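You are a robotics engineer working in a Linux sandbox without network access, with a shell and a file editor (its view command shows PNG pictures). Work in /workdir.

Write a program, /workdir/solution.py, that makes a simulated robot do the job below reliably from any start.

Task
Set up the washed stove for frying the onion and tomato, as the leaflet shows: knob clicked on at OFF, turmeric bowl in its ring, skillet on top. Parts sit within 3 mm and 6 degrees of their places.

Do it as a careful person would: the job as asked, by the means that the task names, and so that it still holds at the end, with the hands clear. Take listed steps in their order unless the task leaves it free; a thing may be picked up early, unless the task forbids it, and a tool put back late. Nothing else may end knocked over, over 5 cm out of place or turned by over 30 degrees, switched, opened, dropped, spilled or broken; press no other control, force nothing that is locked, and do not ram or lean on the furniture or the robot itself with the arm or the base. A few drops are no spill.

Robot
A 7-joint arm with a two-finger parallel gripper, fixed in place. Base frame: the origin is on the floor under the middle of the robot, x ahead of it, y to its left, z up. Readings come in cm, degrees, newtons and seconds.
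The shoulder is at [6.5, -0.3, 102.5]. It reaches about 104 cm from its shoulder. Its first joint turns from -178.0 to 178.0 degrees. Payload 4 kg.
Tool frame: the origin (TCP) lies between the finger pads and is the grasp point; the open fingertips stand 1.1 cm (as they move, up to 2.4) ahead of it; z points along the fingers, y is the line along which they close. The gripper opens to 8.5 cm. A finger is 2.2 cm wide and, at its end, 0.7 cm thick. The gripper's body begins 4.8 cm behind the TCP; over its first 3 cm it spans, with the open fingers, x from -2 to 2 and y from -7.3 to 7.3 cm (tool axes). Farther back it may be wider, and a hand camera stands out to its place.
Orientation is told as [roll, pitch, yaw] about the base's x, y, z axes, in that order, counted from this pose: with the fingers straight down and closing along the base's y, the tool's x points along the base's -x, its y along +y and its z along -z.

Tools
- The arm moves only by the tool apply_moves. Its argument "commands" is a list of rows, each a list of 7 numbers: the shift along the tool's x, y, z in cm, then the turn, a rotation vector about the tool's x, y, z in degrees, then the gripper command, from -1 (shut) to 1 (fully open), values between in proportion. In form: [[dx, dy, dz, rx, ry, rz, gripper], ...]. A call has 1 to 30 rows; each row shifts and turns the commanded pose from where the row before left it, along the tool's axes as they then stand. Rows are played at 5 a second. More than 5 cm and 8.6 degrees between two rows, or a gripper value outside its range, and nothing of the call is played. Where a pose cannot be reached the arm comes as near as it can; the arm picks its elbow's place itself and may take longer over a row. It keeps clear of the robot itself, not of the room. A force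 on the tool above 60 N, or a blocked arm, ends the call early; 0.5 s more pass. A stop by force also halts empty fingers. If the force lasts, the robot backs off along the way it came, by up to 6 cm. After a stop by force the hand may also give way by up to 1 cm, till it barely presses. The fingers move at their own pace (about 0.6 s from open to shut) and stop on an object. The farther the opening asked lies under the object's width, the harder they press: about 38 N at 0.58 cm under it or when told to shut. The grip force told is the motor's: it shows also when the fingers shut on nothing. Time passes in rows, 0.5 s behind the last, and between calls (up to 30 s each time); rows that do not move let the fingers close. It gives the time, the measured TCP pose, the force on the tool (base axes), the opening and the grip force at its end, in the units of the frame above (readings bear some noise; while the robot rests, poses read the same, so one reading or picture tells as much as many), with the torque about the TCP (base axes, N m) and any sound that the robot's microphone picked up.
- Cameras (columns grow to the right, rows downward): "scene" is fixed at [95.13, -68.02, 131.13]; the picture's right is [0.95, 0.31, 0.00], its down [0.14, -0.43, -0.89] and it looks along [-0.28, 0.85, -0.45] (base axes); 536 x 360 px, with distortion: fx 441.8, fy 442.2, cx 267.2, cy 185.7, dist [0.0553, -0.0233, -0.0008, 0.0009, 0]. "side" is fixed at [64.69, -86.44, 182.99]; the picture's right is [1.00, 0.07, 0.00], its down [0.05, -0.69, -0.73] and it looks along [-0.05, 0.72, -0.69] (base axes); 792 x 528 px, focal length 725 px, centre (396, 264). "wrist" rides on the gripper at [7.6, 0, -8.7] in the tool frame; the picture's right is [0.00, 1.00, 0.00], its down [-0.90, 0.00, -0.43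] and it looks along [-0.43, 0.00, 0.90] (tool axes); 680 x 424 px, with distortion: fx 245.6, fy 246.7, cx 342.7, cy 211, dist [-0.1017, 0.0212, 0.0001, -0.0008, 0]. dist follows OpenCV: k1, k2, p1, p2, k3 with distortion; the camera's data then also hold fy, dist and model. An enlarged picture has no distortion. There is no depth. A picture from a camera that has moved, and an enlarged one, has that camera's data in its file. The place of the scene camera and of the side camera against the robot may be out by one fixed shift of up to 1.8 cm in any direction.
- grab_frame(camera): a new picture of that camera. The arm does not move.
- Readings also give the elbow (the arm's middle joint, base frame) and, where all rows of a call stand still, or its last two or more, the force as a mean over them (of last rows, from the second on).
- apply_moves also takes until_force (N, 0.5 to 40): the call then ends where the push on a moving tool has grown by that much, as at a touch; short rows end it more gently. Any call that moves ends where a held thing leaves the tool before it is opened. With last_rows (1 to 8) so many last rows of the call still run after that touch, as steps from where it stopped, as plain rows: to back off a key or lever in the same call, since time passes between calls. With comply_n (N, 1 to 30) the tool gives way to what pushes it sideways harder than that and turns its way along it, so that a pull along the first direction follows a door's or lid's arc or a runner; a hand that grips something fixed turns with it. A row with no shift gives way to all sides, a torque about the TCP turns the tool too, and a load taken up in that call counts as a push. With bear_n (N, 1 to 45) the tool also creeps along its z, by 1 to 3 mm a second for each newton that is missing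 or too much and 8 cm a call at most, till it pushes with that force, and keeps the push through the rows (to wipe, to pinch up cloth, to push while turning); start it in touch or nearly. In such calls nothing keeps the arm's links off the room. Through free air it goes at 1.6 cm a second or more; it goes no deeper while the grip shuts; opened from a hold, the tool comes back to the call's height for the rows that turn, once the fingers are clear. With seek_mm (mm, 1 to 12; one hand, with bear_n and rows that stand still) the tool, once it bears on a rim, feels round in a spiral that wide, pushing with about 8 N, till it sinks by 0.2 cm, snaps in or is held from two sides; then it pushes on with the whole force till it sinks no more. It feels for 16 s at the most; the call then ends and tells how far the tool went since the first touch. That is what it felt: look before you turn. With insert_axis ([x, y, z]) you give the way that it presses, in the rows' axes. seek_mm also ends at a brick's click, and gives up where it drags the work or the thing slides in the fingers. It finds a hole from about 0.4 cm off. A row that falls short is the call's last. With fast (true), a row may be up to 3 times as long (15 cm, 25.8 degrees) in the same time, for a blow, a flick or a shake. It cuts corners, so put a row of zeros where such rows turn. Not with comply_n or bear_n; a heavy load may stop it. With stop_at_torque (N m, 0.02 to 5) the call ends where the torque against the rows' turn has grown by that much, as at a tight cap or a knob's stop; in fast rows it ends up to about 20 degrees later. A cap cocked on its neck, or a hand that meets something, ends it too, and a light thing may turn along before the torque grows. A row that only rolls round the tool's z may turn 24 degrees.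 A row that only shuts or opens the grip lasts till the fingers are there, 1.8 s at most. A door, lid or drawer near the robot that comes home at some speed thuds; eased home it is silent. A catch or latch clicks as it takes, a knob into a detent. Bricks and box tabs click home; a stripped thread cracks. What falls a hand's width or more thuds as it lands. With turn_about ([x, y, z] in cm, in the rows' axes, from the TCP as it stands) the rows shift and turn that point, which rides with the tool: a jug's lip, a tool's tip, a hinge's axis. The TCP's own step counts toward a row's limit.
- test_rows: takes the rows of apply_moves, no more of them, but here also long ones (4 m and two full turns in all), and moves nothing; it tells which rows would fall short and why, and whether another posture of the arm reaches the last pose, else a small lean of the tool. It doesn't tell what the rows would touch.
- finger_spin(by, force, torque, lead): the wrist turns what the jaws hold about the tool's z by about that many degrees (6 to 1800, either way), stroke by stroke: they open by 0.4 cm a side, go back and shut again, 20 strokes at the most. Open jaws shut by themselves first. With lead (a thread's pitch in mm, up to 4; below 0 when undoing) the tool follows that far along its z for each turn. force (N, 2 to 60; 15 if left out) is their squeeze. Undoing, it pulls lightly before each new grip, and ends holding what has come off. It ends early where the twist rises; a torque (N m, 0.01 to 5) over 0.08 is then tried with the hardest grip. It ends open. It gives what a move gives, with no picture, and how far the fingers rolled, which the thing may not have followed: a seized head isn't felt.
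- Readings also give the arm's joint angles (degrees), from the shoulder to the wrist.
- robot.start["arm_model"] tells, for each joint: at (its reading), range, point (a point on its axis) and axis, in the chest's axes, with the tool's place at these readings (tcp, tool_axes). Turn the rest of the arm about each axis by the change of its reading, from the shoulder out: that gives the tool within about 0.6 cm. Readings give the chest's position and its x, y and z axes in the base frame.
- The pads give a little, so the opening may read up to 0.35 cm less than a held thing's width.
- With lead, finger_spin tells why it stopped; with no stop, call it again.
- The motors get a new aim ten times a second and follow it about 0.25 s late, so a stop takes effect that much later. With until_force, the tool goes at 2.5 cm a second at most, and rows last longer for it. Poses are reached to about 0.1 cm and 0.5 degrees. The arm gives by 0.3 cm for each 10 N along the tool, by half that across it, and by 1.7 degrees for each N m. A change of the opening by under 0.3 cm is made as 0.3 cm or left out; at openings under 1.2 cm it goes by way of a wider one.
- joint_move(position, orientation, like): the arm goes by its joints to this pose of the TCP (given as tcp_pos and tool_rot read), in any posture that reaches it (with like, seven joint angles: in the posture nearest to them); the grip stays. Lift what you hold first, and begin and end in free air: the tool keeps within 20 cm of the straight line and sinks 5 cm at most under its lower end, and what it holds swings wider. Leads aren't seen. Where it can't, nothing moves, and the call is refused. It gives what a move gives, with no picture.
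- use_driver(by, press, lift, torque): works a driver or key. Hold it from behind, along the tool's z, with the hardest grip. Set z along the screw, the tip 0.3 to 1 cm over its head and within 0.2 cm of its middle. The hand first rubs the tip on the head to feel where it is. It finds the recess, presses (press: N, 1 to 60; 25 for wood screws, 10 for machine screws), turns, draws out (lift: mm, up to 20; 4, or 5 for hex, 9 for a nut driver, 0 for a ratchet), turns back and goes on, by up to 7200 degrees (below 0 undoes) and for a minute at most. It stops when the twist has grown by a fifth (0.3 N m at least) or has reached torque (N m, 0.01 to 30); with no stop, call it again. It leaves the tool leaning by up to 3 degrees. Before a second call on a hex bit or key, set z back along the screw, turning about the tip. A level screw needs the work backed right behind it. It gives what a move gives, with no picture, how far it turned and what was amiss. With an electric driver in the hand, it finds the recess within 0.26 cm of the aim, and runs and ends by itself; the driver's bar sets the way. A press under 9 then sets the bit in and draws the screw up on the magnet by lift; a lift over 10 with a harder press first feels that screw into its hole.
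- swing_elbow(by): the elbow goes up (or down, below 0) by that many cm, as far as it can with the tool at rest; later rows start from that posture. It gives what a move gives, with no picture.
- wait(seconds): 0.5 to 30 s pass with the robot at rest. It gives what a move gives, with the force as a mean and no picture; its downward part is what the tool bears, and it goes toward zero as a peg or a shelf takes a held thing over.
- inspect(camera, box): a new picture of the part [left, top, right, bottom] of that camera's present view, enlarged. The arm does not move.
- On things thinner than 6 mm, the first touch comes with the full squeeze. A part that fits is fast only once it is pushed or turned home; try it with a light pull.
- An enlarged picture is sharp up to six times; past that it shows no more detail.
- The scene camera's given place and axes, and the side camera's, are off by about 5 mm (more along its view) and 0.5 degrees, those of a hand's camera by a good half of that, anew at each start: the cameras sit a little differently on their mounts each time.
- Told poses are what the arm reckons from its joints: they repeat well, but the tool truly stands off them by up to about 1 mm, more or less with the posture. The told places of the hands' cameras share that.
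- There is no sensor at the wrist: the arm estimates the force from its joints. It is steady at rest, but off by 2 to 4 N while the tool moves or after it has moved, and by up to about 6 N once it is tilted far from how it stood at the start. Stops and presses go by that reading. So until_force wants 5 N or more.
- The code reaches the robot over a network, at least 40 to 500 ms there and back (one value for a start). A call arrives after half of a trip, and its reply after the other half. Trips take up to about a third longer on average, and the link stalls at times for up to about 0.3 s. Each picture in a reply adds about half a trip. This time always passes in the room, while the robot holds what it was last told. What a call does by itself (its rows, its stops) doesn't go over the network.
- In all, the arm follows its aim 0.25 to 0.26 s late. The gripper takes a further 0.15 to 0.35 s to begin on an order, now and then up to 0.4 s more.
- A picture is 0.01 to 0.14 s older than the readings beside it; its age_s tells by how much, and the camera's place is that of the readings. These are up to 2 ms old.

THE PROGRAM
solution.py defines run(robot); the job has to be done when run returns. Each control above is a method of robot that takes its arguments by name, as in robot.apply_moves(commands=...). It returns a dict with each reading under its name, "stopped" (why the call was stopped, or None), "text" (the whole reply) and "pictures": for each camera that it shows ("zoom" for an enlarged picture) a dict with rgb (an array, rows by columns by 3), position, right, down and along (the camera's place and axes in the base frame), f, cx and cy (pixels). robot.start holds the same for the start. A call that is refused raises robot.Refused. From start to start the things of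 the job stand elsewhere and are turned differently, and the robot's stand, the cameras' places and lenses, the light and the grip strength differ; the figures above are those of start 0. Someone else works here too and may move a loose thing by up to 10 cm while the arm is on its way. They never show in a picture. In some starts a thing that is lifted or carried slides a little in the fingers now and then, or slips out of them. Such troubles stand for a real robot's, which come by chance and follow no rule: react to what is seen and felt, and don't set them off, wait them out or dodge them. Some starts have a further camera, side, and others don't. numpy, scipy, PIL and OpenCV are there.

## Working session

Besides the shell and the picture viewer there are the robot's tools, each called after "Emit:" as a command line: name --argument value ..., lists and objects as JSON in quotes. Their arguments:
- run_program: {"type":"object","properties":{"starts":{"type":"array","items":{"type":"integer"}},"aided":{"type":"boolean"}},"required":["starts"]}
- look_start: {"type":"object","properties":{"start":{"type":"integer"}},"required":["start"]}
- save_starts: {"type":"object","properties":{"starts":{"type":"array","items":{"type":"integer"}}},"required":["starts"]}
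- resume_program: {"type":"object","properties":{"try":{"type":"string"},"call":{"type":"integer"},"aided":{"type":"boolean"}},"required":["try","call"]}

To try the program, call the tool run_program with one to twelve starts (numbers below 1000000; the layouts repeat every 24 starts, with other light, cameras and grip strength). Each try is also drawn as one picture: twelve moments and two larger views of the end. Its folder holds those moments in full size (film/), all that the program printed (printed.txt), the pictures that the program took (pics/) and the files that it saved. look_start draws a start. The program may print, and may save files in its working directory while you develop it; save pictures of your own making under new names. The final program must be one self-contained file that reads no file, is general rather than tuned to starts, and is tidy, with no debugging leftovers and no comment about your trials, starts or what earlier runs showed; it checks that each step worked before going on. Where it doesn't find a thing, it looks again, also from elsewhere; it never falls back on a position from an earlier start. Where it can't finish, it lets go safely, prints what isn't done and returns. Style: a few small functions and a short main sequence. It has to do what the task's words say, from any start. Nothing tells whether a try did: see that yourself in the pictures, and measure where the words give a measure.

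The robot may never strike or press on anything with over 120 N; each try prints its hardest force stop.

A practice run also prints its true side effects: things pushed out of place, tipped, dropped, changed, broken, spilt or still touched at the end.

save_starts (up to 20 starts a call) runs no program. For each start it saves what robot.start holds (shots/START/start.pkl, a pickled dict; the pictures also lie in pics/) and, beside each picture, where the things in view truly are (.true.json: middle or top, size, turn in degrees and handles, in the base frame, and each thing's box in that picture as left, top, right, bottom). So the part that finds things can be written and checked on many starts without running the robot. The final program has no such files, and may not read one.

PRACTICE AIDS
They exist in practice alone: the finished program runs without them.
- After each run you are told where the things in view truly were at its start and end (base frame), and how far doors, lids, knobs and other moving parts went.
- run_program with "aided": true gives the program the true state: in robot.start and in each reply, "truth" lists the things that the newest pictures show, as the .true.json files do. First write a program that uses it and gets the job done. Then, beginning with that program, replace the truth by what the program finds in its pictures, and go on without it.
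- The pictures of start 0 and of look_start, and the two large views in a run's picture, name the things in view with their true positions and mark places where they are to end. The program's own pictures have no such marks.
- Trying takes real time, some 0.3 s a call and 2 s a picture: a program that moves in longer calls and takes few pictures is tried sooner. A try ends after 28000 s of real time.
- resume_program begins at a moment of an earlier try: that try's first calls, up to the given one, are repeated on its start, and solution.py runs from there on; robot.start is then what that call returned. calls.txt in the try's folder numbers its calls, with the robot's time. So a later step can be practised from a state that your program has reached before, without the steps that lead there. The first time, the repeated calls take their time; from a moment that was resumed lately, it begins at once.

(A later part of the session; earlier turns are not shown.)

```bash
cd /workdir/dev && cat p5_job.py
```

```text
# ---------------------------------------------------------------- looking

LOOKOUTS = [(32, 0), (-34, -4), (0, -20), (-40, 6), (30, -14), (-30, -16), (48, -6), (-52, -6), (0, 4)]
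SLIDES = [(0.8, 0.3, 0.8, 10, 15, 10),      # how a part may move in the fingers: in any way,
          (0.4, 0.1, 0.4, 1, 12, 1),        # round the closing line,
          (0.3, 0.3, 0.6, 7, 2, 2)]         # or giving across the pads


def camera_pose(point, distance, heading, slant=0):
    """The tool pose whose camera looks at a point from a distance, slanting towards the heading."""
    tool = pose(yaw=heading, lean=(0, -CAMERA_LEAN - slant)) @ DOWN
    return shifted(tool, point - place(tool @ CAMERA, (0, 0, distance)))


class Scene:
    """What the hand camera has found: its own mount, the stove, and where each part was last seen."""

    def __init__(self, arm):
        self.arm, self.mount, self.stove, self.table_tint = arm, np.eye(4), None, 0
        self.places, self.seated, self.upset = {}, [], None
        self.whole = View(arm.robot.start["pictures"]["wrist"], arm.tool, None, self.mount)
        self.camera = inv(arm.tool) @ self.whole.told

    def look(self, points, margin=1.0, hand=False):
        """A picture, enlarged to show the points and a margin round them; the hand is masked unless wanted."""
        arm, size = self.arm, np.array(self.whole.free.shape[::-1])
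        around = np.reshape(points, (-1, 1, 3)) + margin * np.r_[circle(1, 0, 12), circle(0.6, 0.8, 6)]
        pixels = np.clip(self.whole.project(around.reshape(-1, 3), arm.tool @ self.camera @ self.mount), 0, size)
        half = size / 2 * max(*np.ptp(pixels, axis=0) / size, 1 / 6)
        middle = np.clip((pixels.min(0) + pixels.max(0)) / 2, half, size - half)
        if half[0] > 0.45 * size[0]:
            reply = arm.robot.grab_frame(camera="wrist")
        else:
            reply = arm.robot.inspect(camera="wrist", box=np.r_[middle - half, middle + half].astype(int).tolist())
        return View(*reply["pictures"].values(), arm.tool, None if hand else arm.gap, self.mount)

    def aim(self, point, distance, turn=0, slant=0):
        """Point the camera at a point, turned against the stove; from higher if the hand would not be clear."""
        tool = self.arm.drawn_in(camera_pose(point, distance, angles(self.stove)[0] + 90 + turn, slant))
        lack = 2 - self.ground().room(tool, np.vstack([hand_cloud(OPEN), WRIST_CLOUD]))[1]
        self.arm.travel(self.arm.drawn_in(shifted(tool, (0, 0, max(lack, 0)))))

    def find_stove(self):
        """Look round for the stove, beginning where the room's camera points."""
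        arm, room = self.arm, self.arm.robot.start["pictures"]["scene"]
        middle = room["position"] + np.multiply(room["along"], (TABLE + 8 - room["position"][2]) / room["along"][2])
        for bearing in arm.bearing(middle) + np.array([0, 30, -30, 60, -60]):
            arm.unfold(bearing)
            view = self.look([*arm.tool[:2, 3], TABLE], 45)
            for _, T in Plan(view, 0).likely(STOVE, TABLE + 8):
                self.stove = locate_level(view, STOVE, T)
                if agreement(view, STOVE, self.stove) > 0.5 and self.measure_stove():
                    return True
        return False

    def measure_stove(self):
        """View the stove from several sides, to learn its exact place and the camera's mount."""
        views = []
        for spot, distance, turn, slant in (((0, -12), 36, 0, 0), ((7, -8), 27, 70, -20), ((-7, -8), 26, -100, -20),
                                            ((0, -9), 28, -10, -40), ((3, -10), 24, 0, -15)):
            self.aim(place(self.stove, (*spot, 0)), distance, turn, slant)
            views.append(self.look(place(self.stove, STOVE.points)))
        hand = self.look(place(self.arm.tool, FINGERS.points), hand=True)
        mount, self.stove = calibrate(views, hand, self.stove)
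        self.mount = mount
        for view in views:
            view.camera = view.told @ mount
        beside = views[0].project(place(self.stove, [[(x, y, -8) for x in (-22, -19, 19, 22) for y in range(-14, 10)]]))
        self.table_tint = tint(np.median(sample(views[0].rgb, beside)[sample(views[0].free, beside) > 0.5], axis=0))
        return np.median([agreement(view, STOVE, self.stove) for view in views]) > 0.6

    def survey(self, spot, wanted=None):
        """Look down on a spot and note the loose parts round it; gives those that were seen."""
        self.aim(np.r_[spot[:2], TABLE] - 5 * self.stove[:3, 1], 37)
        view = self.look([*spot[:2], TABLE], 24)
        plan, seen = Plan(view, self.table_tint), []
        for shape in (STOVE, *self.seated):
            plan.rub_out(shape, self.places.get(shape, self.stove))
        cells = place(inv(self.stove), plan.cells)
        levels = ((self.stove[2, 3], on_stove(cells)),
                  (self.stove[2, 3] - 8, ~on_stove(cells) & (abs(cells[..., 1] + 8) < 36)))
        for part in (part for part in SEARCH_ORDER if part not in self.seated):
            likely = sorted((c for level in levels for c in plan.likely(part, *level)), key=lambda c: -c[0])
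            guesses = [T for score, T in likely[:3] if score > 0.25]
            if part in self.places and self.places[part][2, 3] > TABLE + 4:
                guesses.insert(0, self.places[part])
            if any(self.confirm(view, part, T, part is wanted) for T in guesses):
                plan.rub_out(part, self.places[part])
                seen.append(part)
        return seen

    def confirm(self, view, part, T, wanted):
        """Note the part's place if it lies near T; unless it is known there and not wanted, look closer first."""
        T = locate_loose(view, part, T)
        if not recognised(view, part, T, 0.5):
            return False
        if wanted or norm((T - self.places.get(part, pose()))[:3, 3]) > 0.8:
            view = self.look(place(T, part.points), 1.5)
            T = locate_loose(view, part, T)
            if not recognised(view, part, T):
                return False
            self.places[part] = T
        return True

    def look_round(self, point, reach, distance, sides):
        """Pictures of what is within reach of a point, from above and from one or two sides."""
        views = []
        for turn, slant in ((0, 0), (70, -35), (-70, -35))[:1 + sides]:
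            self.aim(point, distance, turn, slant)
            views.append(self.look(point, reach))
        return views

    def leave_only(self, part, views):
        """Take out of some views what might be mistaken for the part."""
        for other, T in [(STOVE, self.stove), *self.places.items()]:
            for view in views * (other is not part):
                view.rub_out(other, T)
                if other.radius < 3 and other not in self.seated:
                    view.hide(place(T, other.hull))
        return views

    def hiding_places(self, part, ground, spot):
        """Where a fallen part may be: at the spot itself, or where something round it looks most like the part."""
        yield spot
        views = self.leave_only(part, self.look_round(spot, 16, 32, 1))
        for _ in range(3):
            middle = place(fallen(views, part, ground, self.table_tint, spot, 16, coarse=3)[0], part.middle)
            yield middle
            for view in views:
                view.hide(middle + circle(min(part.radius, 2), 0, 12))

    def rummage(self, part, spot):
        """Look round a spot for a part that may lie any way up; True if it is found."""
        ground, best = Ground(self.stove, {other: self.places[other] for other in self.seated}), 0.55
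        spot = spot - (0, 0, ground.room(pose(spot), np.zeros((1, 3)))[0] - part.middle[2] - 0.5)
        for middle in self.hiding_places(part, ground, spot):
            views = self.look_round(middle, part.radius + 2, part.radius + 22, 2)
            T = locate_fallen(views, part, fallen(views, part, ground, self.table_tint, middle, 2 + part.radius / 5))
            plain = borne_out(views, part.detail, T)
            share = max(borne_out(self.leave_only(part, views), part.detail, T), plain - 0.15)
            if share > best:
                best, self.places[part] = share, T
            if best > 0.68:
                break
        return best > 0.55

    def find(self, part, attempt):
        """Look for a part where it was last seen, then elsewhere; for one that may have toppled, from the side too."""
        spots = np.roll([place(self.stove, (*spot, 0)) for spot in LOOKOUTS], -attempt, axis=0)
        if part in self.places:
            aside = 4 * min(attempt, 1) * np.array([np.cos(2 * attempt), np.sin(2 * attempt), 0])
            spots = [self.places[part][:3, 3] + aside, *spots]
        for i, spot in enumerate(spots):
            seen = part in self.survey(spot, part)
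            if part is self.upset and (part.topple > 90 if seen else i == 0):
                seen = self.rummage(part, place(self.places[part], part.middle))
            if seen:
                return True
        return any(self.rummage(part, spot) for spot in spots)

    def ground(self, without=None):
        return Ground(self.stove, {part: T for part, T in self.places.items() if part is not without})

    def in_hand(self, part, held):
        """The part's pose in the tool frame, which was last held; None if it is no longer there."""
        arm = self.arm
        if not grips_something(arm):
            return None
        view = self.look(place(arm.tool @ held, part.points))
        T = locate(view, part, arm.tool @ held, *SLIDES, pivot=arm.tool, doubt=0.5)
        return inv(arm.tool) @ T if agreement(view, part, T) > 0.4 else held

    def see_stove(self, part, T):
        """The stove's pose as it looks from here, past a part at T; if it has been moved, that is noted."""
        view = self.look(place(self.stove, STOVE.points))
        for other in self.seated:
            view.hide(place(self.places[other], other.round.cloud))
        view.hide(place(T, part.round.cloud))
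        seen = fit(view, STOVE, self.stove, (0.1, 0.1, 0.05, 0.1, 0.1, 0.2), (0.25, 0.15, 0.1, 0.06))
        if agreement(view, STOVE, seen) < 0.4:
            stacks = [scatter(self.stove @ pose(yaw=yaw), 11) for yaw in range(-20, 21, 2)]
            moved = ranked(stacks, lambda poses: view.promise(STOVE, poses, 0.3))[0]
            moved = locate(view, STOVE, moved, (0.5, 0.5, 0, 0, 0, 2))
            if agreement(view, STOVE, moved) > max(0.5, 1.5 * agreement(view, STOVE, seen)):
                self.places |= {other: moved @ inv(self.stove) @ self.places[other] for other in self.seated}
                self.stove = seen = moved
        return seen

    def offset(self, part):
        """How the part lies off its seat, seen from close by together with the stove; None if it isn't seen there."""
        seat = self.stove @ part.seat
        self.aim(place(seat, (0, 0, part.height)), 18 + 1.4 * part.radius, slant=3 * part.radius - 30)
        seat = self.see_stove(part, seat) @ part.seat
        view = self.look(place(seat, part.points), 1.5)
        T = locate_resting(view, part, seat)
        if not recognised(view, part, T):
            self.upset = part
            return None
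        self.places[part] = self.stove @ part.seat @ inv(seat) @ T
        return step_of(inv(seat) @ T)


def locate_loose(view, part, T):
    """Fit a part that lies near T, turned in any way; on the stove it need not be level."""
    T = locate_level(view, part, T)
    return locate_resting(view, part, T) if T[2, 3] > TABLE + 4 else T


def recognised(view, part, T, share=0.7):
    """Whether the picture shows most of the part at T, and bears out this share of its edges."""
    return view.shows(place(T, part.points)) > 0.7 and agreement(view, part, T) > share


def is_home(off, part, strict):
    """Whether a part that lies so much off its seat may stay there."""
    shift, turn = (0.2, 2.5) if strict and not part.guided else (0.27, 4.5)
    return norm(off[:2]) < shift and off[2] < 0.3 and norm(off[3:5]) < 3.5 and abs(off[5]) < turn


def grips_something(arm):
    return arm.grip == -1 and arm.gap > 0.08


# ---------------------------------------------------------------- handling

def backed(tool, by):
    return tool @ pose((0, 0, -by))


def pick(arm, scene, part, grip):
    """Grip the part; gives its pose in the tool frame, or None if that failed."""
    T = scene.places[part]
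    if not arm.travel(backed(T @ grip.tool, 4), grip.opening):
        return None
    view = scene.look(place(T, part.points), 1.5)
    T = locate_resting(view, part, T)
    if agreement(view, part, T) < (0.5 if part is scene.upset else 0.68):
        return None
    scene.places[part], tool = T, T @ grip.tool
    arm.move(backed(tool, 2.5), speed=8)
    arm.settle(backed(tool, 2.5))
    if arm.move(tool, speed=2.5, touch=10):
        arm.jaws(0)
        if grips_something(arm) and abs(arm.gap + 0.1 - grip.width) < 0.45:
            return inv(arm.tool) @ T
    let_go(arm, grip.opening)
    return None


def carry(arm, ground, part, held, target):
    """Bring the part to above the target, by the way on which it would fall least far."""
    a, b = arm.course(arm.tool), arm.course(shifted(target @ inv(held), (0, 0, part.entry + 1.2)))
    aside = np.r_[b[1] - a[1], a[0] - b[0], 0, 0, 0, 0]
    corners = [a + share * (b - a) + by * aside for share in (0.3, 0.6) for by in (0.15, -0.15, 0.3, -0.3, 0.45, -0.45)]
    ways = [(a, b)] + [(a, corner, b) for corner in corners if -14 < place(ground.frame, corner[:3])[1] < 4
                       and np.allclose(arm.drawn_in(tool_on(corner)), tool_on(corner))]
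    goals, _ = min((stairs(arm, ground, part, held, way) for way in ways), key=lambda found: found[1])
    return arm.move(*goals, speed=9)


def line_up(arm, scene, part, held, target):
    """Hold the part just over the target; gives its pose in the tool frame, or None if it is lost."""
    for lift in (1.2, 0.6, 0.3):
        held = scene.in_hand(part, held)
        if held is None:
            break
        above = shifted(target @ inv(held), (0, 0, part.entry + lift))
        sideways = norm((arm.tool @ held - target)[:2, 3])
        if not arm.move(above, speed=5):
            return None
        arm.settle(above)
        if lift < 1 and sideways < 0.1:
            break
    return held


def put(arm, part, held, target, final):
    """Lower the part onto the target, and work it home if that is its seat; True if it went all the way."""
    def height():
        return (arm.tool @ held - target)[2, 3] - max(part.drop, 0)

    arm.snapped = False
    arm.move(shifted(target @ inv(held), (0, 0, part.drop)), speed=0.8, touch=7)
    if final and height() > 0.4:
        arm.bear_down()
    if final and height() > 0.4:
        arm.bear_down(seek_mm=3)
    if final and part.push and height() < 0.6:
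        arm.press(part.push)
    return height() < 0.5 and (arm.snapped or not (final and part.push))


def set_down(arm):
    """Lower whatever is still in the fingers till it rests."""
    if grips_something(arm) and arm.reply["ft_force"][2] < 4:
        arm.move(shifted(arm.tool, (0, 0, TABLE + 1 - arm.tool[2, 3])), speed=2, touch=7)


def let_go(arm, gap):
    """Open the fingers to this gap and draw them out along themselves."""
    arm.jaws(gap)
    arm.move(arm.drawn_in(backed(arm.tool, 4)), speed=6)


def deliver(arm, scene, part, held, target, final):
    """Put the held part on the target, lifting it for another go if it sticks.

    Gives its last known pose in the tool frame, and whether it went all the way.
    """
    for attempt in range(3 if final else 1):
        stove = scene.stove
        if attempt:
            arm.move(shifted(arm.tool, (0, 0, part.entry + 0.5)), speed=4)
        if final:
            scene.see_stove(part, arm.tool @ held)
        target = scene.stove @ inv(stove) @ target
        if scene.stove is not stove and not carry(arm, scene.ground(without=part), part, held, target):
            break
        lined_up = line_up(arm, scene, part, held, target)
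        if lined_up is None:
            break
        held = lined_up
        if put(arm, part, held, target, final):
            return held, True
    return held, False


def bring(arm, scene, part, lead):
    """Take the part to its seat, aiming off by lead, or to where it can be gripped better; True if to its seat."""
    ground = scene.ground(without=part)
    grip, target, final = choose(arm, ground, part, scene.stove, scene.places[part]) or (None,) * 3
    held = grip and pick(arm, scene, part, grip)
    if held is None:
        return False
    target = shifted(target, final * scene.stove[:3, :2] @ lead)
    home = carry(arm, ground, part, held, target)
    if home:
        held, home = deliver(arm, scene, part, held, target, final)
    if not home:
        scene.upset = part
        set_down(arm)
    T = arm.tool @ held
    scene.places[part] = T if grips_something(arm) else shifted(T, (0, 0, -ground.room(T, part.cloud)[0]))
    let_go(arm, min(grip.opening, grip.width + 1.6))
    return home and final


def set_part(arm, scene, part):
    """Bring one part to its seat, allowing for how earlier goes missed; True once it is seen to be there."""
    lead, misses = np.zeros(2), 0
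    for attempt in range(14):
        if not scene.find(part, attempt):
            return False
        off = scene.offset(part) if bring(arm, scene, part, lead) else None
        if off is None:
            continue
        if is_home(off, part, strict=misses < 3):
            scene.seated.append(part)
            return True
        if misses and off[2] < 0.3 and not part.guided:
            lead = np.clip(lead - 0.6 * off[:2], -0.2, 0.2)
        misses += 1
    return False


def set_up(arm, scene):
    """Find the stove and the parts, and set the parts in the leaflet's order for as long as that works."""
    if not scene.find_stove():
        return
    for spot in LOOKOUTS:
        if len(scene.places) < len(PARTS):
            scene.survey(place(scene.stove, (*spot, 0)))
    for part in PARTS:
        if not set_part(arm, scene, part):
            return


def run(robot):
    arm = Arm(robot)
    scene = Scene(arm)
    try:
        set_up(arm, scene)
    except robot.Refused as refusal:
        print("The robot refused a call:", refusal)
    if grips_something(arm):
        set_down(arm)
        let_go(arm, arm.gap + 1.5)
    arm.travel(arm.drawn_in(shifted(arm.tool, (0, 0, 10))))
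    left = [part.name for part in PARTS if part not in scene.seated]
    print("Not in place: " + ", ".join(left) if left else "The stove is set up.")
```

View /workdir/view/a.png

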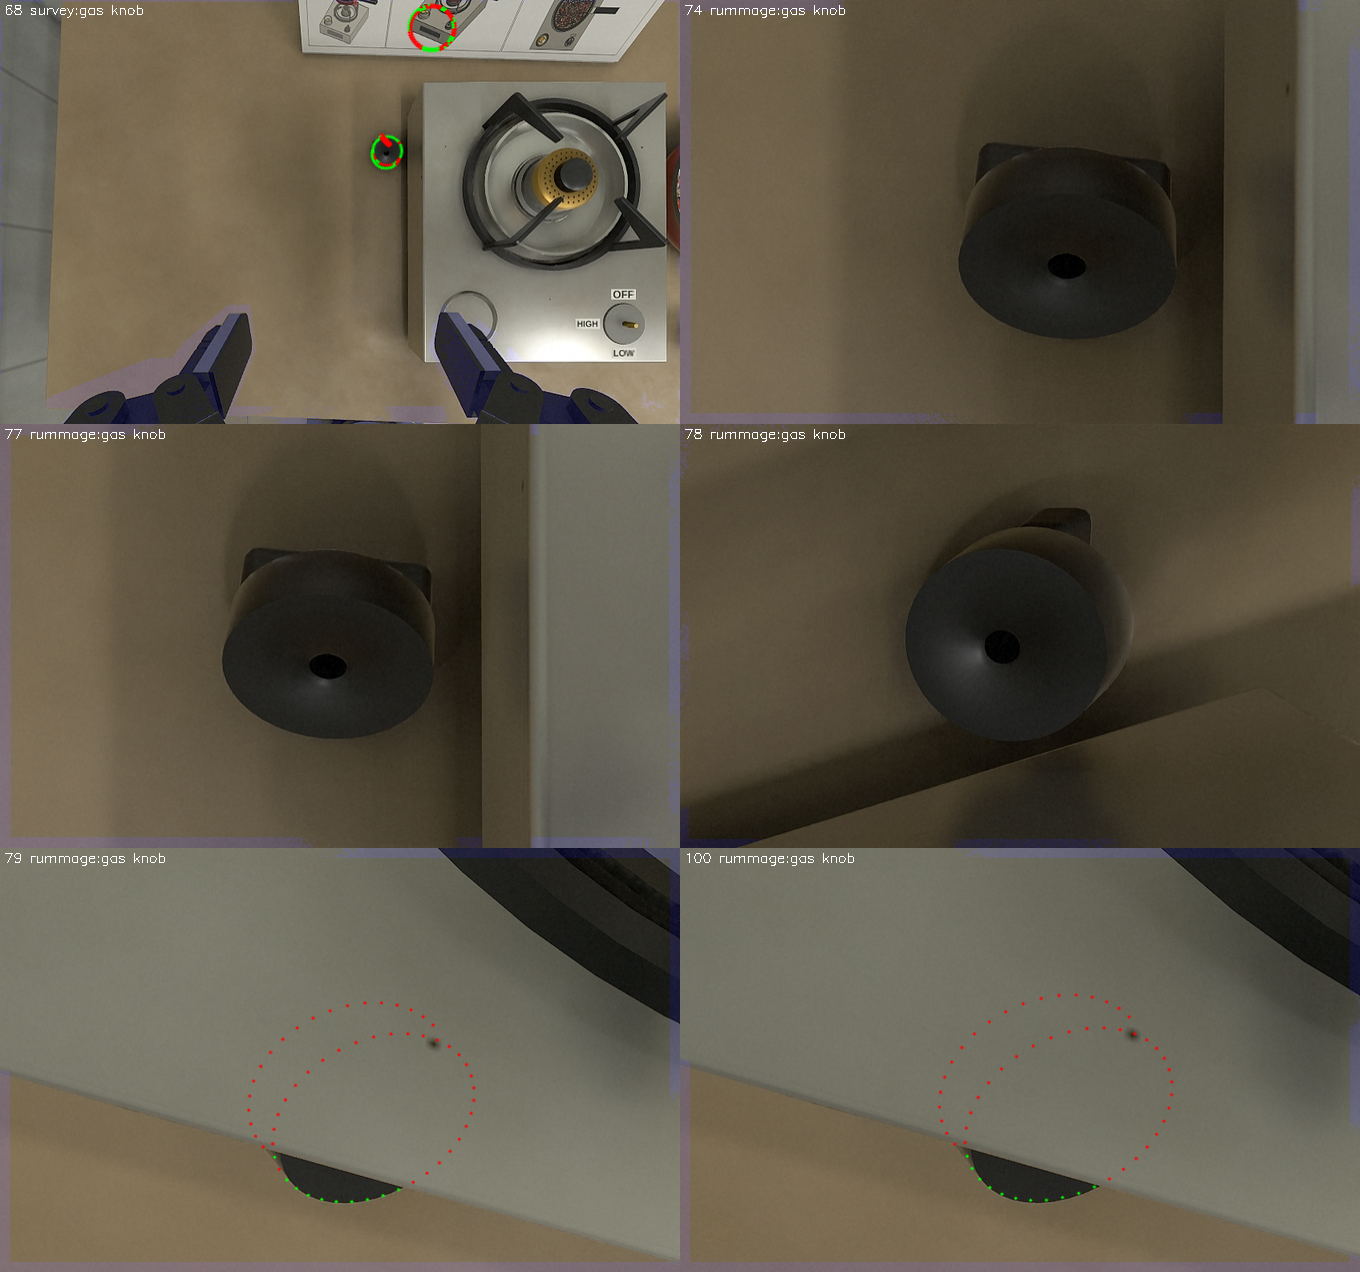

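```bash
cd /workdir/dev && cat p3_vision.py
```

```text
# ---------------------------------------------------------------- pictures

GRID = 0.2          # cell of a plan view
TABLE = 74.0        # height of the table top


class View:
    """A picture of the hand camera; mount is how the camera sits off its told place.

    The hand is masked out, unless gap is None.
    """

    def __init__(self, picture, tool, gap, mount):
        self.lens, self.rgb, self.tool = picture, picture["rgb"].astype(np.float32), tool
        self.told = pose(picture["position"])
        axes = np.column_stack([picture["right"], picture["down"], picture["along"]])
        self.told[:3, :3] = Rotation.from_matrix(axes).as_matrix()
        self.camera = self.told @ mount
        self.tone = cv2.GaussianBlur(16 * np.sqrt(self.rgb + 4), (0, 0), 1.0)
        self.slope = slopes(self.tone, 1.0)
        self.free = np.ones(self.rgb.shape[:2], np.float32)
        for piece in hand_pieces(gap) if gap is not None else ():
            self.hide(place(tool, piece))
        margin = 2 * int(picture["f"] / 120) + 1
        self.free = cv2.erode(self.free, np.ones((margin, margin)), borderValue=0)

    def hide(self, points):
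        """Leave out of the picture what lies within the outline of these points."""
        outline = np.clip(self.project(points), -5000, 5000).astype(np.int32)
        cv2.fillConvexPoly(self.free, cv2.convexHull(outline), 0)

    def rub_out(self, shape, T):
        """Leave a known thing's edges out of the picture."""
        seen = shape.in_sight(place(inv(T), self.camera[:3, 3]))
        ends = [self.project(place(T, (shape.points + by * shape.tangents)[seen])) for by in (-0.4, 0.4)]
        lines = np.clip(np.stack(ends, 1), -5000, 5000).astype(np.int32)
        cv2.polylines(self.free, lines, False, 0, int(np.clip(0.45 * self.scale(T[:3, 3]), 1, 50)))

    def project(self, points, camera=None):
        local = place(inv(self.camera if camera is None else camera), points)
        x, y = (np.clip(local[..., i] / np.maximum(local[..., 2], 0.1), -3, 3) for i in (0, 1))
        if "dist" in self.lens:
            (k1, k2, p1, p2, _), r2 = self.lens["dist"], x * x + y * y
            k = 1 + k1 * r2 + k2 * r2 * r2
            x, y = (x * k + 2 * p1 * x * y + p2 * (r2 + 2 * x * x),
                    y * k + 2 * p2 * x * y + p1 * (r2 + 2 * y * y))
        f = self.lens["f"]
        return np.stack([x * f + self.lens["cx"], y * self.lens.get("fy", f) + self.lens["cy"]], -1) - 0.5

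    def scale(self, point):
        """Pixels per cm at a point."""
        return self.lens["f"] / max(place(inv(self.camera), point)[2], 1)

    def shows(self, points):
        """The share of some points that is in the picture, and not behind the hand."""
        return sample(self.free, self.project(points)[None]).mean()

    def promise(self, shape, poses, blur):
        """For each of many poses, how well the picture's edges near the shape's run along with them."""
        scale = self.scale(poses[0, :3, 3])
        slope = self.slope * self.free
        slope = cv2.GaussianBlur(np.dstack([slope.real, slope.imag]), (0, 0), max(blur * scale, 0.5))
        seen = np.flatnonzero(shape.in_sight(place(inv(poses[0]), self.camera[:3, 3])))
        seen = seen[::1 + len(seen) // 120]
        pixels, ahead = (self.project(place(poses, shape.points[seen] + by * shape.tangents[seen])) for by in (0, 0.01))
        along = np.exp(-2j * np.angle((ahead - pixels) @ (1, 1j)))
        return -(sample(slope, pixels) @ (1, 1j) * along).real.mean(1)

    def hued(self, part, table_tint):
        """How nearly each pixel has the part's colour."""
        return self.free * alike(tint(cv2.GaussianBlur(self.rgb, (0, 0), 1.5)) - table_tint, part)

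    def edges(self, shape, T, window):
        """Look across the shape's edges, up to window to either side, for the picture's edges.

        Gives the indices of the edge points in sight, the pixels found for them, the
        directions looked in, and whether an edge running the right way was found.
        """
        points, tangents = place(T, shape.points), shape.tangents @ T[:3, :3].T
        pixels = self.project(points)
        seen = np.flatnonzero((sample(self.free, pixels[None])[0] > 0.5)
                              & shape.in_sight(place(inv(T), self.camera[:3, 3])))
        if not len(seen):
            return seen, np.zeros((0, 2)), np.zeros((0, 2)), np.zeros(0, bool)
        pixels = pixels[seen]
        along = self.project(points[seen] + 0.01 * tangents[seen]) - pixels
        along /= norm(along, axis=1, keepdims=True) + 1e-9
        across = along[:, ::-1] * (1, -1)
        reach = max(1.5, window * self.scale(T[:3, 3]))
        offsets = np.arange(-np.ceil(reach) - 1, np.ceil(reach) + 1.1, 0.5)
        line = pixels[:, None] + across[:, None] * offsets[:, None]
        strips = np.array([sample(self.tone, line + k * along[:, None]) for k in (-2, 0, 2)])
        rise = norm(strips.mean(0)[:, 2:] - strips.mean(0)[:, :-2], axis=2)
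        drift = norm(strips[2] - strips[0], axis=2)[:, 1:-1] / 4
        before, here, after, offsets = rise[:, :-2], rise[:, 1:-1], rise[:, 2:], offsets[2:-2]
        peaks = (here >= before) & (here > after) & (here > 1.2 + 2 * drift[:, 1:-1])
        best = np.argmax(peaks * np.sqrt(here) * np.exp(-(offsets / reach) ** 2), axis=1)
        a, b, c, found = (m[np.arange(len(best)), best] for m in (before, here, after, peaks))
        offset = offsets[best] + np.clip(0.25 * (a - c) / np.minimum(a - 2 * b + c, -1e-6), -0.25, 0.25)
        return seen, pixels + across * offset[:, None], across, found & (abs(offset) <= reach)


def slopes(image, soft):
    """The direction of an image's slopes as doubled angles; near 1 in size where they are well over soft."""
    dy, dx = np.gradient(image, axis=(0, 1))
    slope = ((dx + 1j * dy) ** 2).mean(2)
    return slope / (abs(slope) + soft ** 2)


def sample(image, pixels):
    pixels = pixels.astype(np.float32)
    return cv2.remap(image, pixels[..., 0], pixels[..., 1], cv2.INTER_LINEAR)


def misfit(view, shape, T, match, camera=None):
    """How far, in cm, the shape's edges lie from the picture's edges matched with them."""
    seen, pixels, across, found = match
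    gaps = ((view.project(place(T, shape.points[seen]), camera) - pixels) * across).sum(1)
    return gaps[found] / view.scale(T[:3, 3])


def solve(errors, slack, start, window):
    """The values, within about slack of zero, that make the errors least; outliers count little."""
    def weighed(x):
        e = errors(x * slack) / (0.3 * window)
        return np.r_[np.sign(e) * np.sqrt(np.log1p(e * e)) * 0.5, x]
    return slack * least_squares(weighed, start / slack, method="lm", max_nfev=12 * (len(slack) + 1)).x


def fit(view, shape, T, slack, windows=(0.4, 0.25, 0.15, 0.1, 0.06, 0.06)):
    """Refine a shape's pose; slack says how freely it shifts and turns in its own axes."""
    slack, step = np.maximum(slack, 1e-4), np.zeros(6)
    for window in windows:
        match = view.edges(shape, T @ nudge(step), window)
        step = solve(lambda s: misfit(view, shape, T @ nudge(s), match), slack, step, window)
    return T @ nudge(step)


def support(view, shape, T):
    """How many of the shape's edge points the picture bears out."""
    return view.edges(shape, T, 0.06)[3].sum()


def agreement(view, shape, T, window=0.06):
    """The share of the shape's edge points in sight that the picture bears out."""
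    found = view.edges(shape, T, window)[3]
    return found.sum() / max(len(found), 0.25 * shape.count)


def promise(views, shape, poses, blur):
    return np.mean([view.promise(shape, poses, blur) for view in views], axis=0)


def search(views, shape, T, spread, pivot):
    """The most promising pose of a shape that may be shifted from T, and turned about a pivot, by up to the spread."""
    steps, random = np.zeros((1, 6)), np.random.default_rng(0)
    for stage, blur in enumerate((0.2, 0.12, 0.08, 0.05, 0.03)):
        tries = steps[random.integers(len(steps), size=2500)] + random.uniform(-1, 1, (2500, 6)) * 0.45 ** stage
        steps = np.vstack([steps, tries])
        poses = pivot @ nudge(steps * spread) @ inv(pivot) @ T
        best = np.argsort(0.01 * (steps ** 2).sum(1) - promise(views, shape, poses, blur))[:20]
        steps = steps[best]
    return poses[best[0]]


def locate(view, shape, T, *spreads, pivot=None, doubt=0):
    """Fit a shape that may be off T by up to a spread: shifts and turns in the axes of the pivot, or its own.

    Of several fits, the one that the picture bears out at most points wins, less doubt for each point in sight.
    """
    slack = np.minimum(spreads[0], (0.3, 0.3, 0.2, 2, 2, 3 * bool(shape.period)))
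    guesses = [search([view], shape, T, spread, T if pivot is None else pivot) for spread in spreads]
    if shape.period:
        guesses.insert(0, guesses[0] @ pose(yaw=-angles(inv(T) @ guesses[0])[0]))
    fits = [fit(view, shape, T, slack)] + [fit(view, shape, start, slack, (0.15, 0.1, 0.06, 0.06)) for start in guesses]
    found = [view.edges(shape, there, 0.06)[3] for there in fits]
    return fits[np.argmax([(edges / 1.02 ** min(rank, 2) - doubt).sum() for rank, edges in enumerate(found)])]


def locate_level(view, shape, T):
    """Fit a shape that stands level near T, at T's height."""
    T = locate(view, shape.round, T, (0.8, 0.8, 0, 0, 0, 0))
    return locate(view, shape, T, (0.15, 0.15, 0, 0, 0, shape.period / 2)) if shape.period else T


def locate_resting(view, shape, T):
    """Fit a shape that was last seen at T, and may lie cocked on something."""
    turn = 12 * bool(shape.period)
    level = locate(view, shape, T, (0.8, 0.8, 0.12, 0.5, 0.5, turn))
    if agreement(view, shape, level) > 0.75:
        return level
    cocked = locate(view, shape, shifted(T, (0, 0, 0.4)), (1.5, 1.5, 1.2, 18, 18, turn))
    return cocked if support(view, shape, cocked) > 1.15 * support(view, shape, level) else level


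def scatter(T, reach):
    """A pose shifted to each point of a level grid within reach."""
    x, y = np.mgrid[-reach:reach:0.5, -reach:reach:0.5]
    return nudge(np.c_[x.ravel(), y.ravel(), np.zeros((x.size, 4))][np.hypot(x, y).ravel() < reach]) @ T


def ranked(stacks, score):
    """The best pose of each of some stacks of poses, the very best first."""
    best = [max(zip(score(poses), poses), key=lambda pair: pair[0]) for poses in stacks]
    return [T for _, T in sorted(best, key=lambda pair: -pair[0])]


def fallen(views, part, ground, table_tint, spot, reach, coarse=1):
    """Poses in which a part may have come to rest within reach of a spot, any way up; the likeliest first."""
    step, stacks = coarse * min(15, 40 / part.radius), []
    for lean in np.linspace(0, part.topple, 1 + round(part.topple / step)):
        for yaw in np.linspace(0, 360, 1 + int(360 * np.sin(np.radians(lean)) / step), endpoint=False):
            stacks.append(scatter(pose(spot, yaw, (0, lean)) @ pose(-part.middle), reach))
            stacks[-1][:, 2, 3] -= ground.room(stacks[-1], part.hull)[0]
    hues = [view.hued(part, table_tint) for view in views]
    return ranked(stacks, lambda poses: promise(views, part.detail.round, poses, 0.2 * coarse ** 0.5) + np.mean(
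        [sample(hue, view.project(place(poses, part.body))).mean(1) for view, hue in zip(views, hues)], axis=0))


def matches(views, shape, T):
    """For each of the shape's edge points in sight in some views, whether its view bears it out."""
    return np.concatenate([view.edges(shape, T, 0.08)[3] for view in views])


def borne_out(views, shape, T):
    """The share of the shape's edge points that several views bear out."""
    found = matches(views, shape, T)
    return found.sum() / max(len(found), 1.2 * shape.count)


def locate_fallen(views, part, guesses):
    """Refine the first few unlike guesses in several views; gives the best."""
    shape, unlike, fits = part.detail, [], []
    for T in guesses:
        if len(unlike) < 6 and all(leaning(inv(T) @ other) > 80 / part.radius for other in unlike):
            unlike.append(T)
    for T in unlike:
        T = search(views, shape.round, T, (0.7, 0.7, 0.7, 12, 12, 0), T @ pose(part.middle))
        if part.period:
            spins = np.linspace(0, part.period, 45)
            T = max((T @ pose(yaw=yaw) for yaw in spins), key=lambda T: matches(views, shape, T).sum())
            T = search(views, shape, T, (0.2, 0.2, 0.2, 3, 3, spins[1]), T)
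        fits.append(T)
    return max(fits, key=lambda T: (matches(views, shape, T) - 0.6).sum())


def tint(rgb):
    """Brightness and warmth of colours."""
    logs = np.log(rgb + 3)
    return np.stack([logs.mean(-1), logs[..., 0] - logs[..., 2]], -1)


def alike(tints, shape):
    """How nearly some tints, taken against the table's, are the shape's."""
    apart = (np.minimum(tints, (0.25, 0.9)) - shape.patch[2:]) / (0.45, 0.22)
    return np.exp(-0.5 * (apart ** 2).sum(-1))


class Plan:
    """A view laid on the table's plane, round the point under the camera; for finding things anywhere in it."""

    def __init__(self, view, table_tint):
        self.view, self.eye = view, view.camera[:3, 3]
        x, y = np.meshgrid(*[np.arange(-250, 251) * GRID] * 2)
        self.cells = np.stack([x + self.eye[0], y + self.eye[1], 0 * x + TABLE], -1)
        pixels = view.project(self.cells)
        blur = max(0.7, 0.6 * GRID * view.lens["f"] / (self.eye[2] - TABLE))
        rgb, free = sample(cv2.GaussianBlur(view.rgb, (0, 0), blur), pixels), sample(view.free, pixels)
        self.slope = free * slopes(np.log(rgb + 10), 0.03)
        self.tint = tint(rgb) - table_tint

    def round_each(self, image, radius, height, turns):
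        """For each cell, the mean of an image along a level circle about it, as the camera sees that."""
        zoom = (self.eye[2] - TABLE) / (self.eye[2] - height)
        cells = int(radius * zoom / GRID) + 3
        z = np.arange(-cells, cells + 1) + 1j * np.arange(-cells, cells + 1)[:, None]
        ring = np.exp(-(abs(z) - radius * zoom / GRID) ** 2 / 0.6)
        means = fftconvolve(image, ring / ring.sum() * np.exp(-1j * turns * np.angle(z)), "same").real
        return cv2.warpAffine(means, cv2.getRotationMatrix2D((250, 250), 0, 1 / zoom), means.shape)

    def rub_out(self, shape, T):
        """Keep a known thing's edges from being taken for another's."""
        rays = place(T, shape.points) - self.eye
        for cell in rays[:, :2] / rays[:, 2:] * (TABLE - self.eye[2]) / GRID + 250:
            column, row = np.clip(np.round(cell), 2, 498).astype(int)
            self.slope[row - 2:row + 3, column - 2:column + 3] = 0

    def likely(self, shape, height, where=1):
        """The likeliest few places for a shape standing at this height, each with its score."""
        score = where * np.mean([self.round_each(self.slope, r, height + z, 2) for r, z in shape.round.rings[:3]], 0)
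        if shape.patch:
            score = score * self.round_each(alike(self.tint, shape), shape.patch[0], height + shape.patch[1], 0)
        for _ in range(3):
            row, column = np.unravel_index(np.argmax(score), score.shape)
            yield score[row, column], pose([*self.cells[row, column, :2], height])
            cv2.circle(score, (int(column), int(row)), int(1.5 / GRID), 0, -1)


def calibrate(views, hand, stove):
    """The camera's mount and the stove's pose that fit all views of the stove and one of the fingers."""
    slack = np.r_[[0.25] * 6, 1, 1, 1, 0.02, 0.02, 2, [0.01] * 3 * len(views)]
    own = [fit(view, STOVE, stove, (1, 1, 0.5, 0.4, 0.4, 1), (0.7, 0.5, 0.3, 0.2, 0.1)) for view in views]
    matches = [view.edges(STOVE, T, 0.08) for view, T in zip(views, own)]

    def stove_errors(x):
        cameras = [shifted(view.told @ nudge(x[:6]), by) for view, by in zip(views, x[12:].reshape(-1, 3))]
        return np.concatenate([misfit(view, STOVE, stove @ nudge(x[6:12]), match, camera)
                               for view, match, camera in zip(views, matches, cameras)])

    x = solve(stove_errors, slack, np.zeros(len(slack)), 0.4)
    hand.camera = hand.told @ nudge(x[:6])
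    near = [hand.tool @ pose(np.subtract(cell, (3, 2, 1)) / 9) for cell in np.ndindex(7, 5, 3)]
    fingers = max(near, key=lambda T: agreement(hand, FINGERS, T, 0.08))
    match = hand.edges(FINGERS, fit(hand, FINGERS, fingers, (0.5, 0.5, 0.5, 0, 0, 0), (0.1, 0.06)), 0.06)
    for window in (0.4, 0.1):
        x = solve(lambda x: np.r_[stove_errors(x), misfit(hand, FINGERS, hand.tool, match, hand.told @ nudge(x[:6]))],
                  slack, x, window)
    return nudge(x[:6]), stove @ nudge(x[6:12])
```

```bash
cd /workdir/dev && cat p4_plan.py
```

```text
# ---------------------------------------------------------------- planning

SAG = 0.15          # how far a carried part may sink, for each cm away from the fingers


def on_stove(points):
    """Which points, in the stove's frame, lie over its top."""
    return (abs(points[..., 0]) < 13) & (abs(points[..., 1] + 3.5) < 15)


class Ground:
    """The height of whatever stands on the table; the room behind the stove is left to the leaflet."""

    def __init__(self, stove, places):
        self.frame = inv(stove)
        y, x = np.mgrid[-80:80:GRID, -80:80:GRID]
        top = np.where(on_stove(np.stack([x, y], -1)), 0, -8.0)
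        top = np.where((x > -31) & (x < 23) & (y > 15), np.minimum(1.6 * (y - 15) - 6, 19), top)
        top[np.hypot(x - SPINDLE[0], y - SPINDLE[1]) < 0.6] = 1.4
        for shape, T in [(STOVE, stove), *places.items()]:
            points = place(self.frame @ T, shape.cloud)
            np.maximum.at(top, self.cells(points), points[:, 2])
        discs = [cv2.getStructuringElement(cv2.MORPH_ELLIPSE, (size, size)) for size in (3, 15)]
        self.tight, self.roomy = (cv2.dilate(top, disc) for disc in discs)

    @staticmethod
    def cells(points):
        cells = np.clip((points[..., :2] + 80) / GRID + 0.5, 0, 160 / GRID - 1).astype(int)
        return cells[..., 1], cells[..., 0]

    def room(self, T, cloud):
        """How high the lowest points of a cloud at T are: over the ground, and over the ground nearby."""
        points = place(self.frame @ T, cloud)
        cells = self.cells(points)
        return [(points[..., 2] - top[cells]).min(-1) for top in (self.tight, self.roomy)]


def strain(arm, ground, part, T):
    """For each of a part's grips, how awkward it is with the part at T; infinite if it can't be done."""
    tools = T @ part.tools
    stretch = np.maximum(arm.stretch(tools), arm.stretch(shifted(tools, (0, 0, part.entry + 1.5))))
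    roll, bend, turn = np.abs(arm.wrist_joints(tools))
    able = (stretch < REACH) & (stretch > 33) & (roll < 70) & (bend > 15) & (bend < BEND) & (turn < 145)
    able[able] = ground.room(tools[able], WRIST_CLOUD)[1] > 0.5
    over, near = ground.room(T, part.hands[able])
    cost = np.full(len(tools), np.inf)
    cost[able] = np.where(over > -0.1, np.clip(-2 * near, 0, 4), np.inf)
    return cost + (roll / 60) ** 2 + (turn / 90) ** 2 + (15 / bend) ** 2 + np.maximum(stretch - REACH + 1.5, 0)


def resting_places(arm, ground, part, stove, T, attitude=np.eye(4)):
    """Free level places where a part may be put down, in this attitude, for a new grip."""
    inward = (arm.shoulder - T[:3, 3]) * (1, 1, 0)
    near = place(inv(stove), T[:3, 3] + np.outer((0, 4, 8), inward / norm(inward)))
    spots = [(x, y, -8) for x, y, _ in near if y > -15] + [(x, y, -8) for x in (-23, -32, -41) for y in (-12, -2)]
    if part.radius < 3:
        spots.append((0, -13.5, 0))
    foot = np.vstack([part.cloud[::7], part.hull])
    poses = [stove @ pose(spot, yaw) @ attitude for spot in spots for yaw in range(0, int(part.period or 360), 15)]
    return [there for there in poses if ground.room(there, foot)[1] > -0.1]


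def turn_up(arm, ground, part, stove, T):
    """The grip and place that bring a toppled part upright, or else to where fewer moves can."""
    def strains(poses):
        return np.reshape([strain(arm, ground, part, there) for there in poses], (-1, len(part.grips)))

    rests, costs = [], np.zeros((0, len(part.grips)))       # for each grip, the cost from a resting place on
    for leans, height in (([0], part.middle[2]), ([90, -90], part.radius), ([180], part.middle[2])):
        poses = [there for lean in leans for there in resting_places(
            arm, ground, part, stove, T, pose((0, 0, height), lean=(0, lean)) @ pose(-part.middle))]
        here = strains(poses)
        if rests:
            onward = (here + costs.min(0)).min(1) + [30 + 5 * (there[2, 3] > stove[2, 3]) for there in poses]
            here = here + onward[:, None]
        rests, costs = rests + poses, np.vstack([costs, here])
    spins = [pose(yaw=np.degrees(np.arctan2(T[2, 1], T[2, 0])) + yaw) for yaw in ROUND]
    total = strains([T @ spin for spin in spins])[:, None] + costs
    if not np.isfinite(total).any():
        return None
    spin, rest, grip = np.unravel_index(np.argmin(total), total.shape)
    return replace(part.grips[grip], tool=spins[spin] @ part.tools[grip]), rests[rest] @ inv(spins[spin]), False


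def choose(arm, ground, part, stove, T):
    """The grip for a part at T, where to take it, and whether that is its seat; None if there is no way."""
    if part.radius < 3 and leaning(T) > 30:
        return turn_up(arm, ground, part, stove, T)
    own, final = np.array([(grip.cost, 0 if grip.final else np.inf) for grip in part.grips]).T
    take = strain(arm, ground, part, T) + own
    seats = [stove @ part.seat @ pose(yaw=yaw) for yaw in np.arange(0, 360, part.period or 15)]
    seat = np.array([strain(arm, ground, part, there) for there in seats]) + final
    best, grip = np.unravel_index(np.argmin(take + seat), seat.shape)
    cost, way = take[grip] + seat[best, grip], (part.grips[grip], seats[best], True)
    if cost > 12:
        for there in resting_places(arm, ground, part, stove, T):
            rest = strain(arm, ground, part, there)
            total = 10 + (take + rest).min() + (rest + own + seat).min() + 4 * (there[2, 3] < stove[2, 3] - 1)
            if total < cost:
                cost, way = total, (part.grips[np.argmin(take + rest)], there, False)
    return way if cost < np.inf else None


def stairs(arm, ground, part, held, corners):
    """Goals that take a held part past some corners, low down and stepping up only before what is in the way.

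    Also gives a measure of how far, and for how long, the part could fall on that way.
    """
    body = np.vstack([part.cloud[::5], part.hull])
    sagged = body - np.outer(norm(place(held, body), axis=1), (0, 0, SAG))
    load = np.vstack([place(held, np.vstack([body, sagged])), hand_cloud(arm.gap), WRIST_CLOUD])
    goals, height, risk = [], arm.tool[2, 3], 0
    for a, b in zip(corners, corners[1:]):
        count = 2 + int(max(norm((b - a)[:2]), norm((b - a)[3:]) / 5))
        way = [tool_on(course * (1, 1, 0, 1, 1, 1)) for course in np.linspace(a, b, count)]
        needed = [1.3 - ground.room(tool, load)[1] for tool in way]
        for i, tool in enumerate(way):
            if max(needed[i:i + 3]) > height + 0.3:
                goals += [shifted(tool, (0, 0, height))] * (i > 0)
                height = max(needed[i:i + 5])
                goals.append(shifted(tool, (0, 0, height)))
            foot = (ground.frame @ shifted(tool, (0, 0, height)) @ held)[:3, 3]
            risk += (foot[2] + 8 * (not on_stove(foot))) ** 2 + 2
        goals.append(shifted(way[-1], (0, 0, height)))
    goals[-1][2, 3] = max(height, corners[-1][2])
    return [arm.drawn_in(goal) for goal in goals], risk
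```

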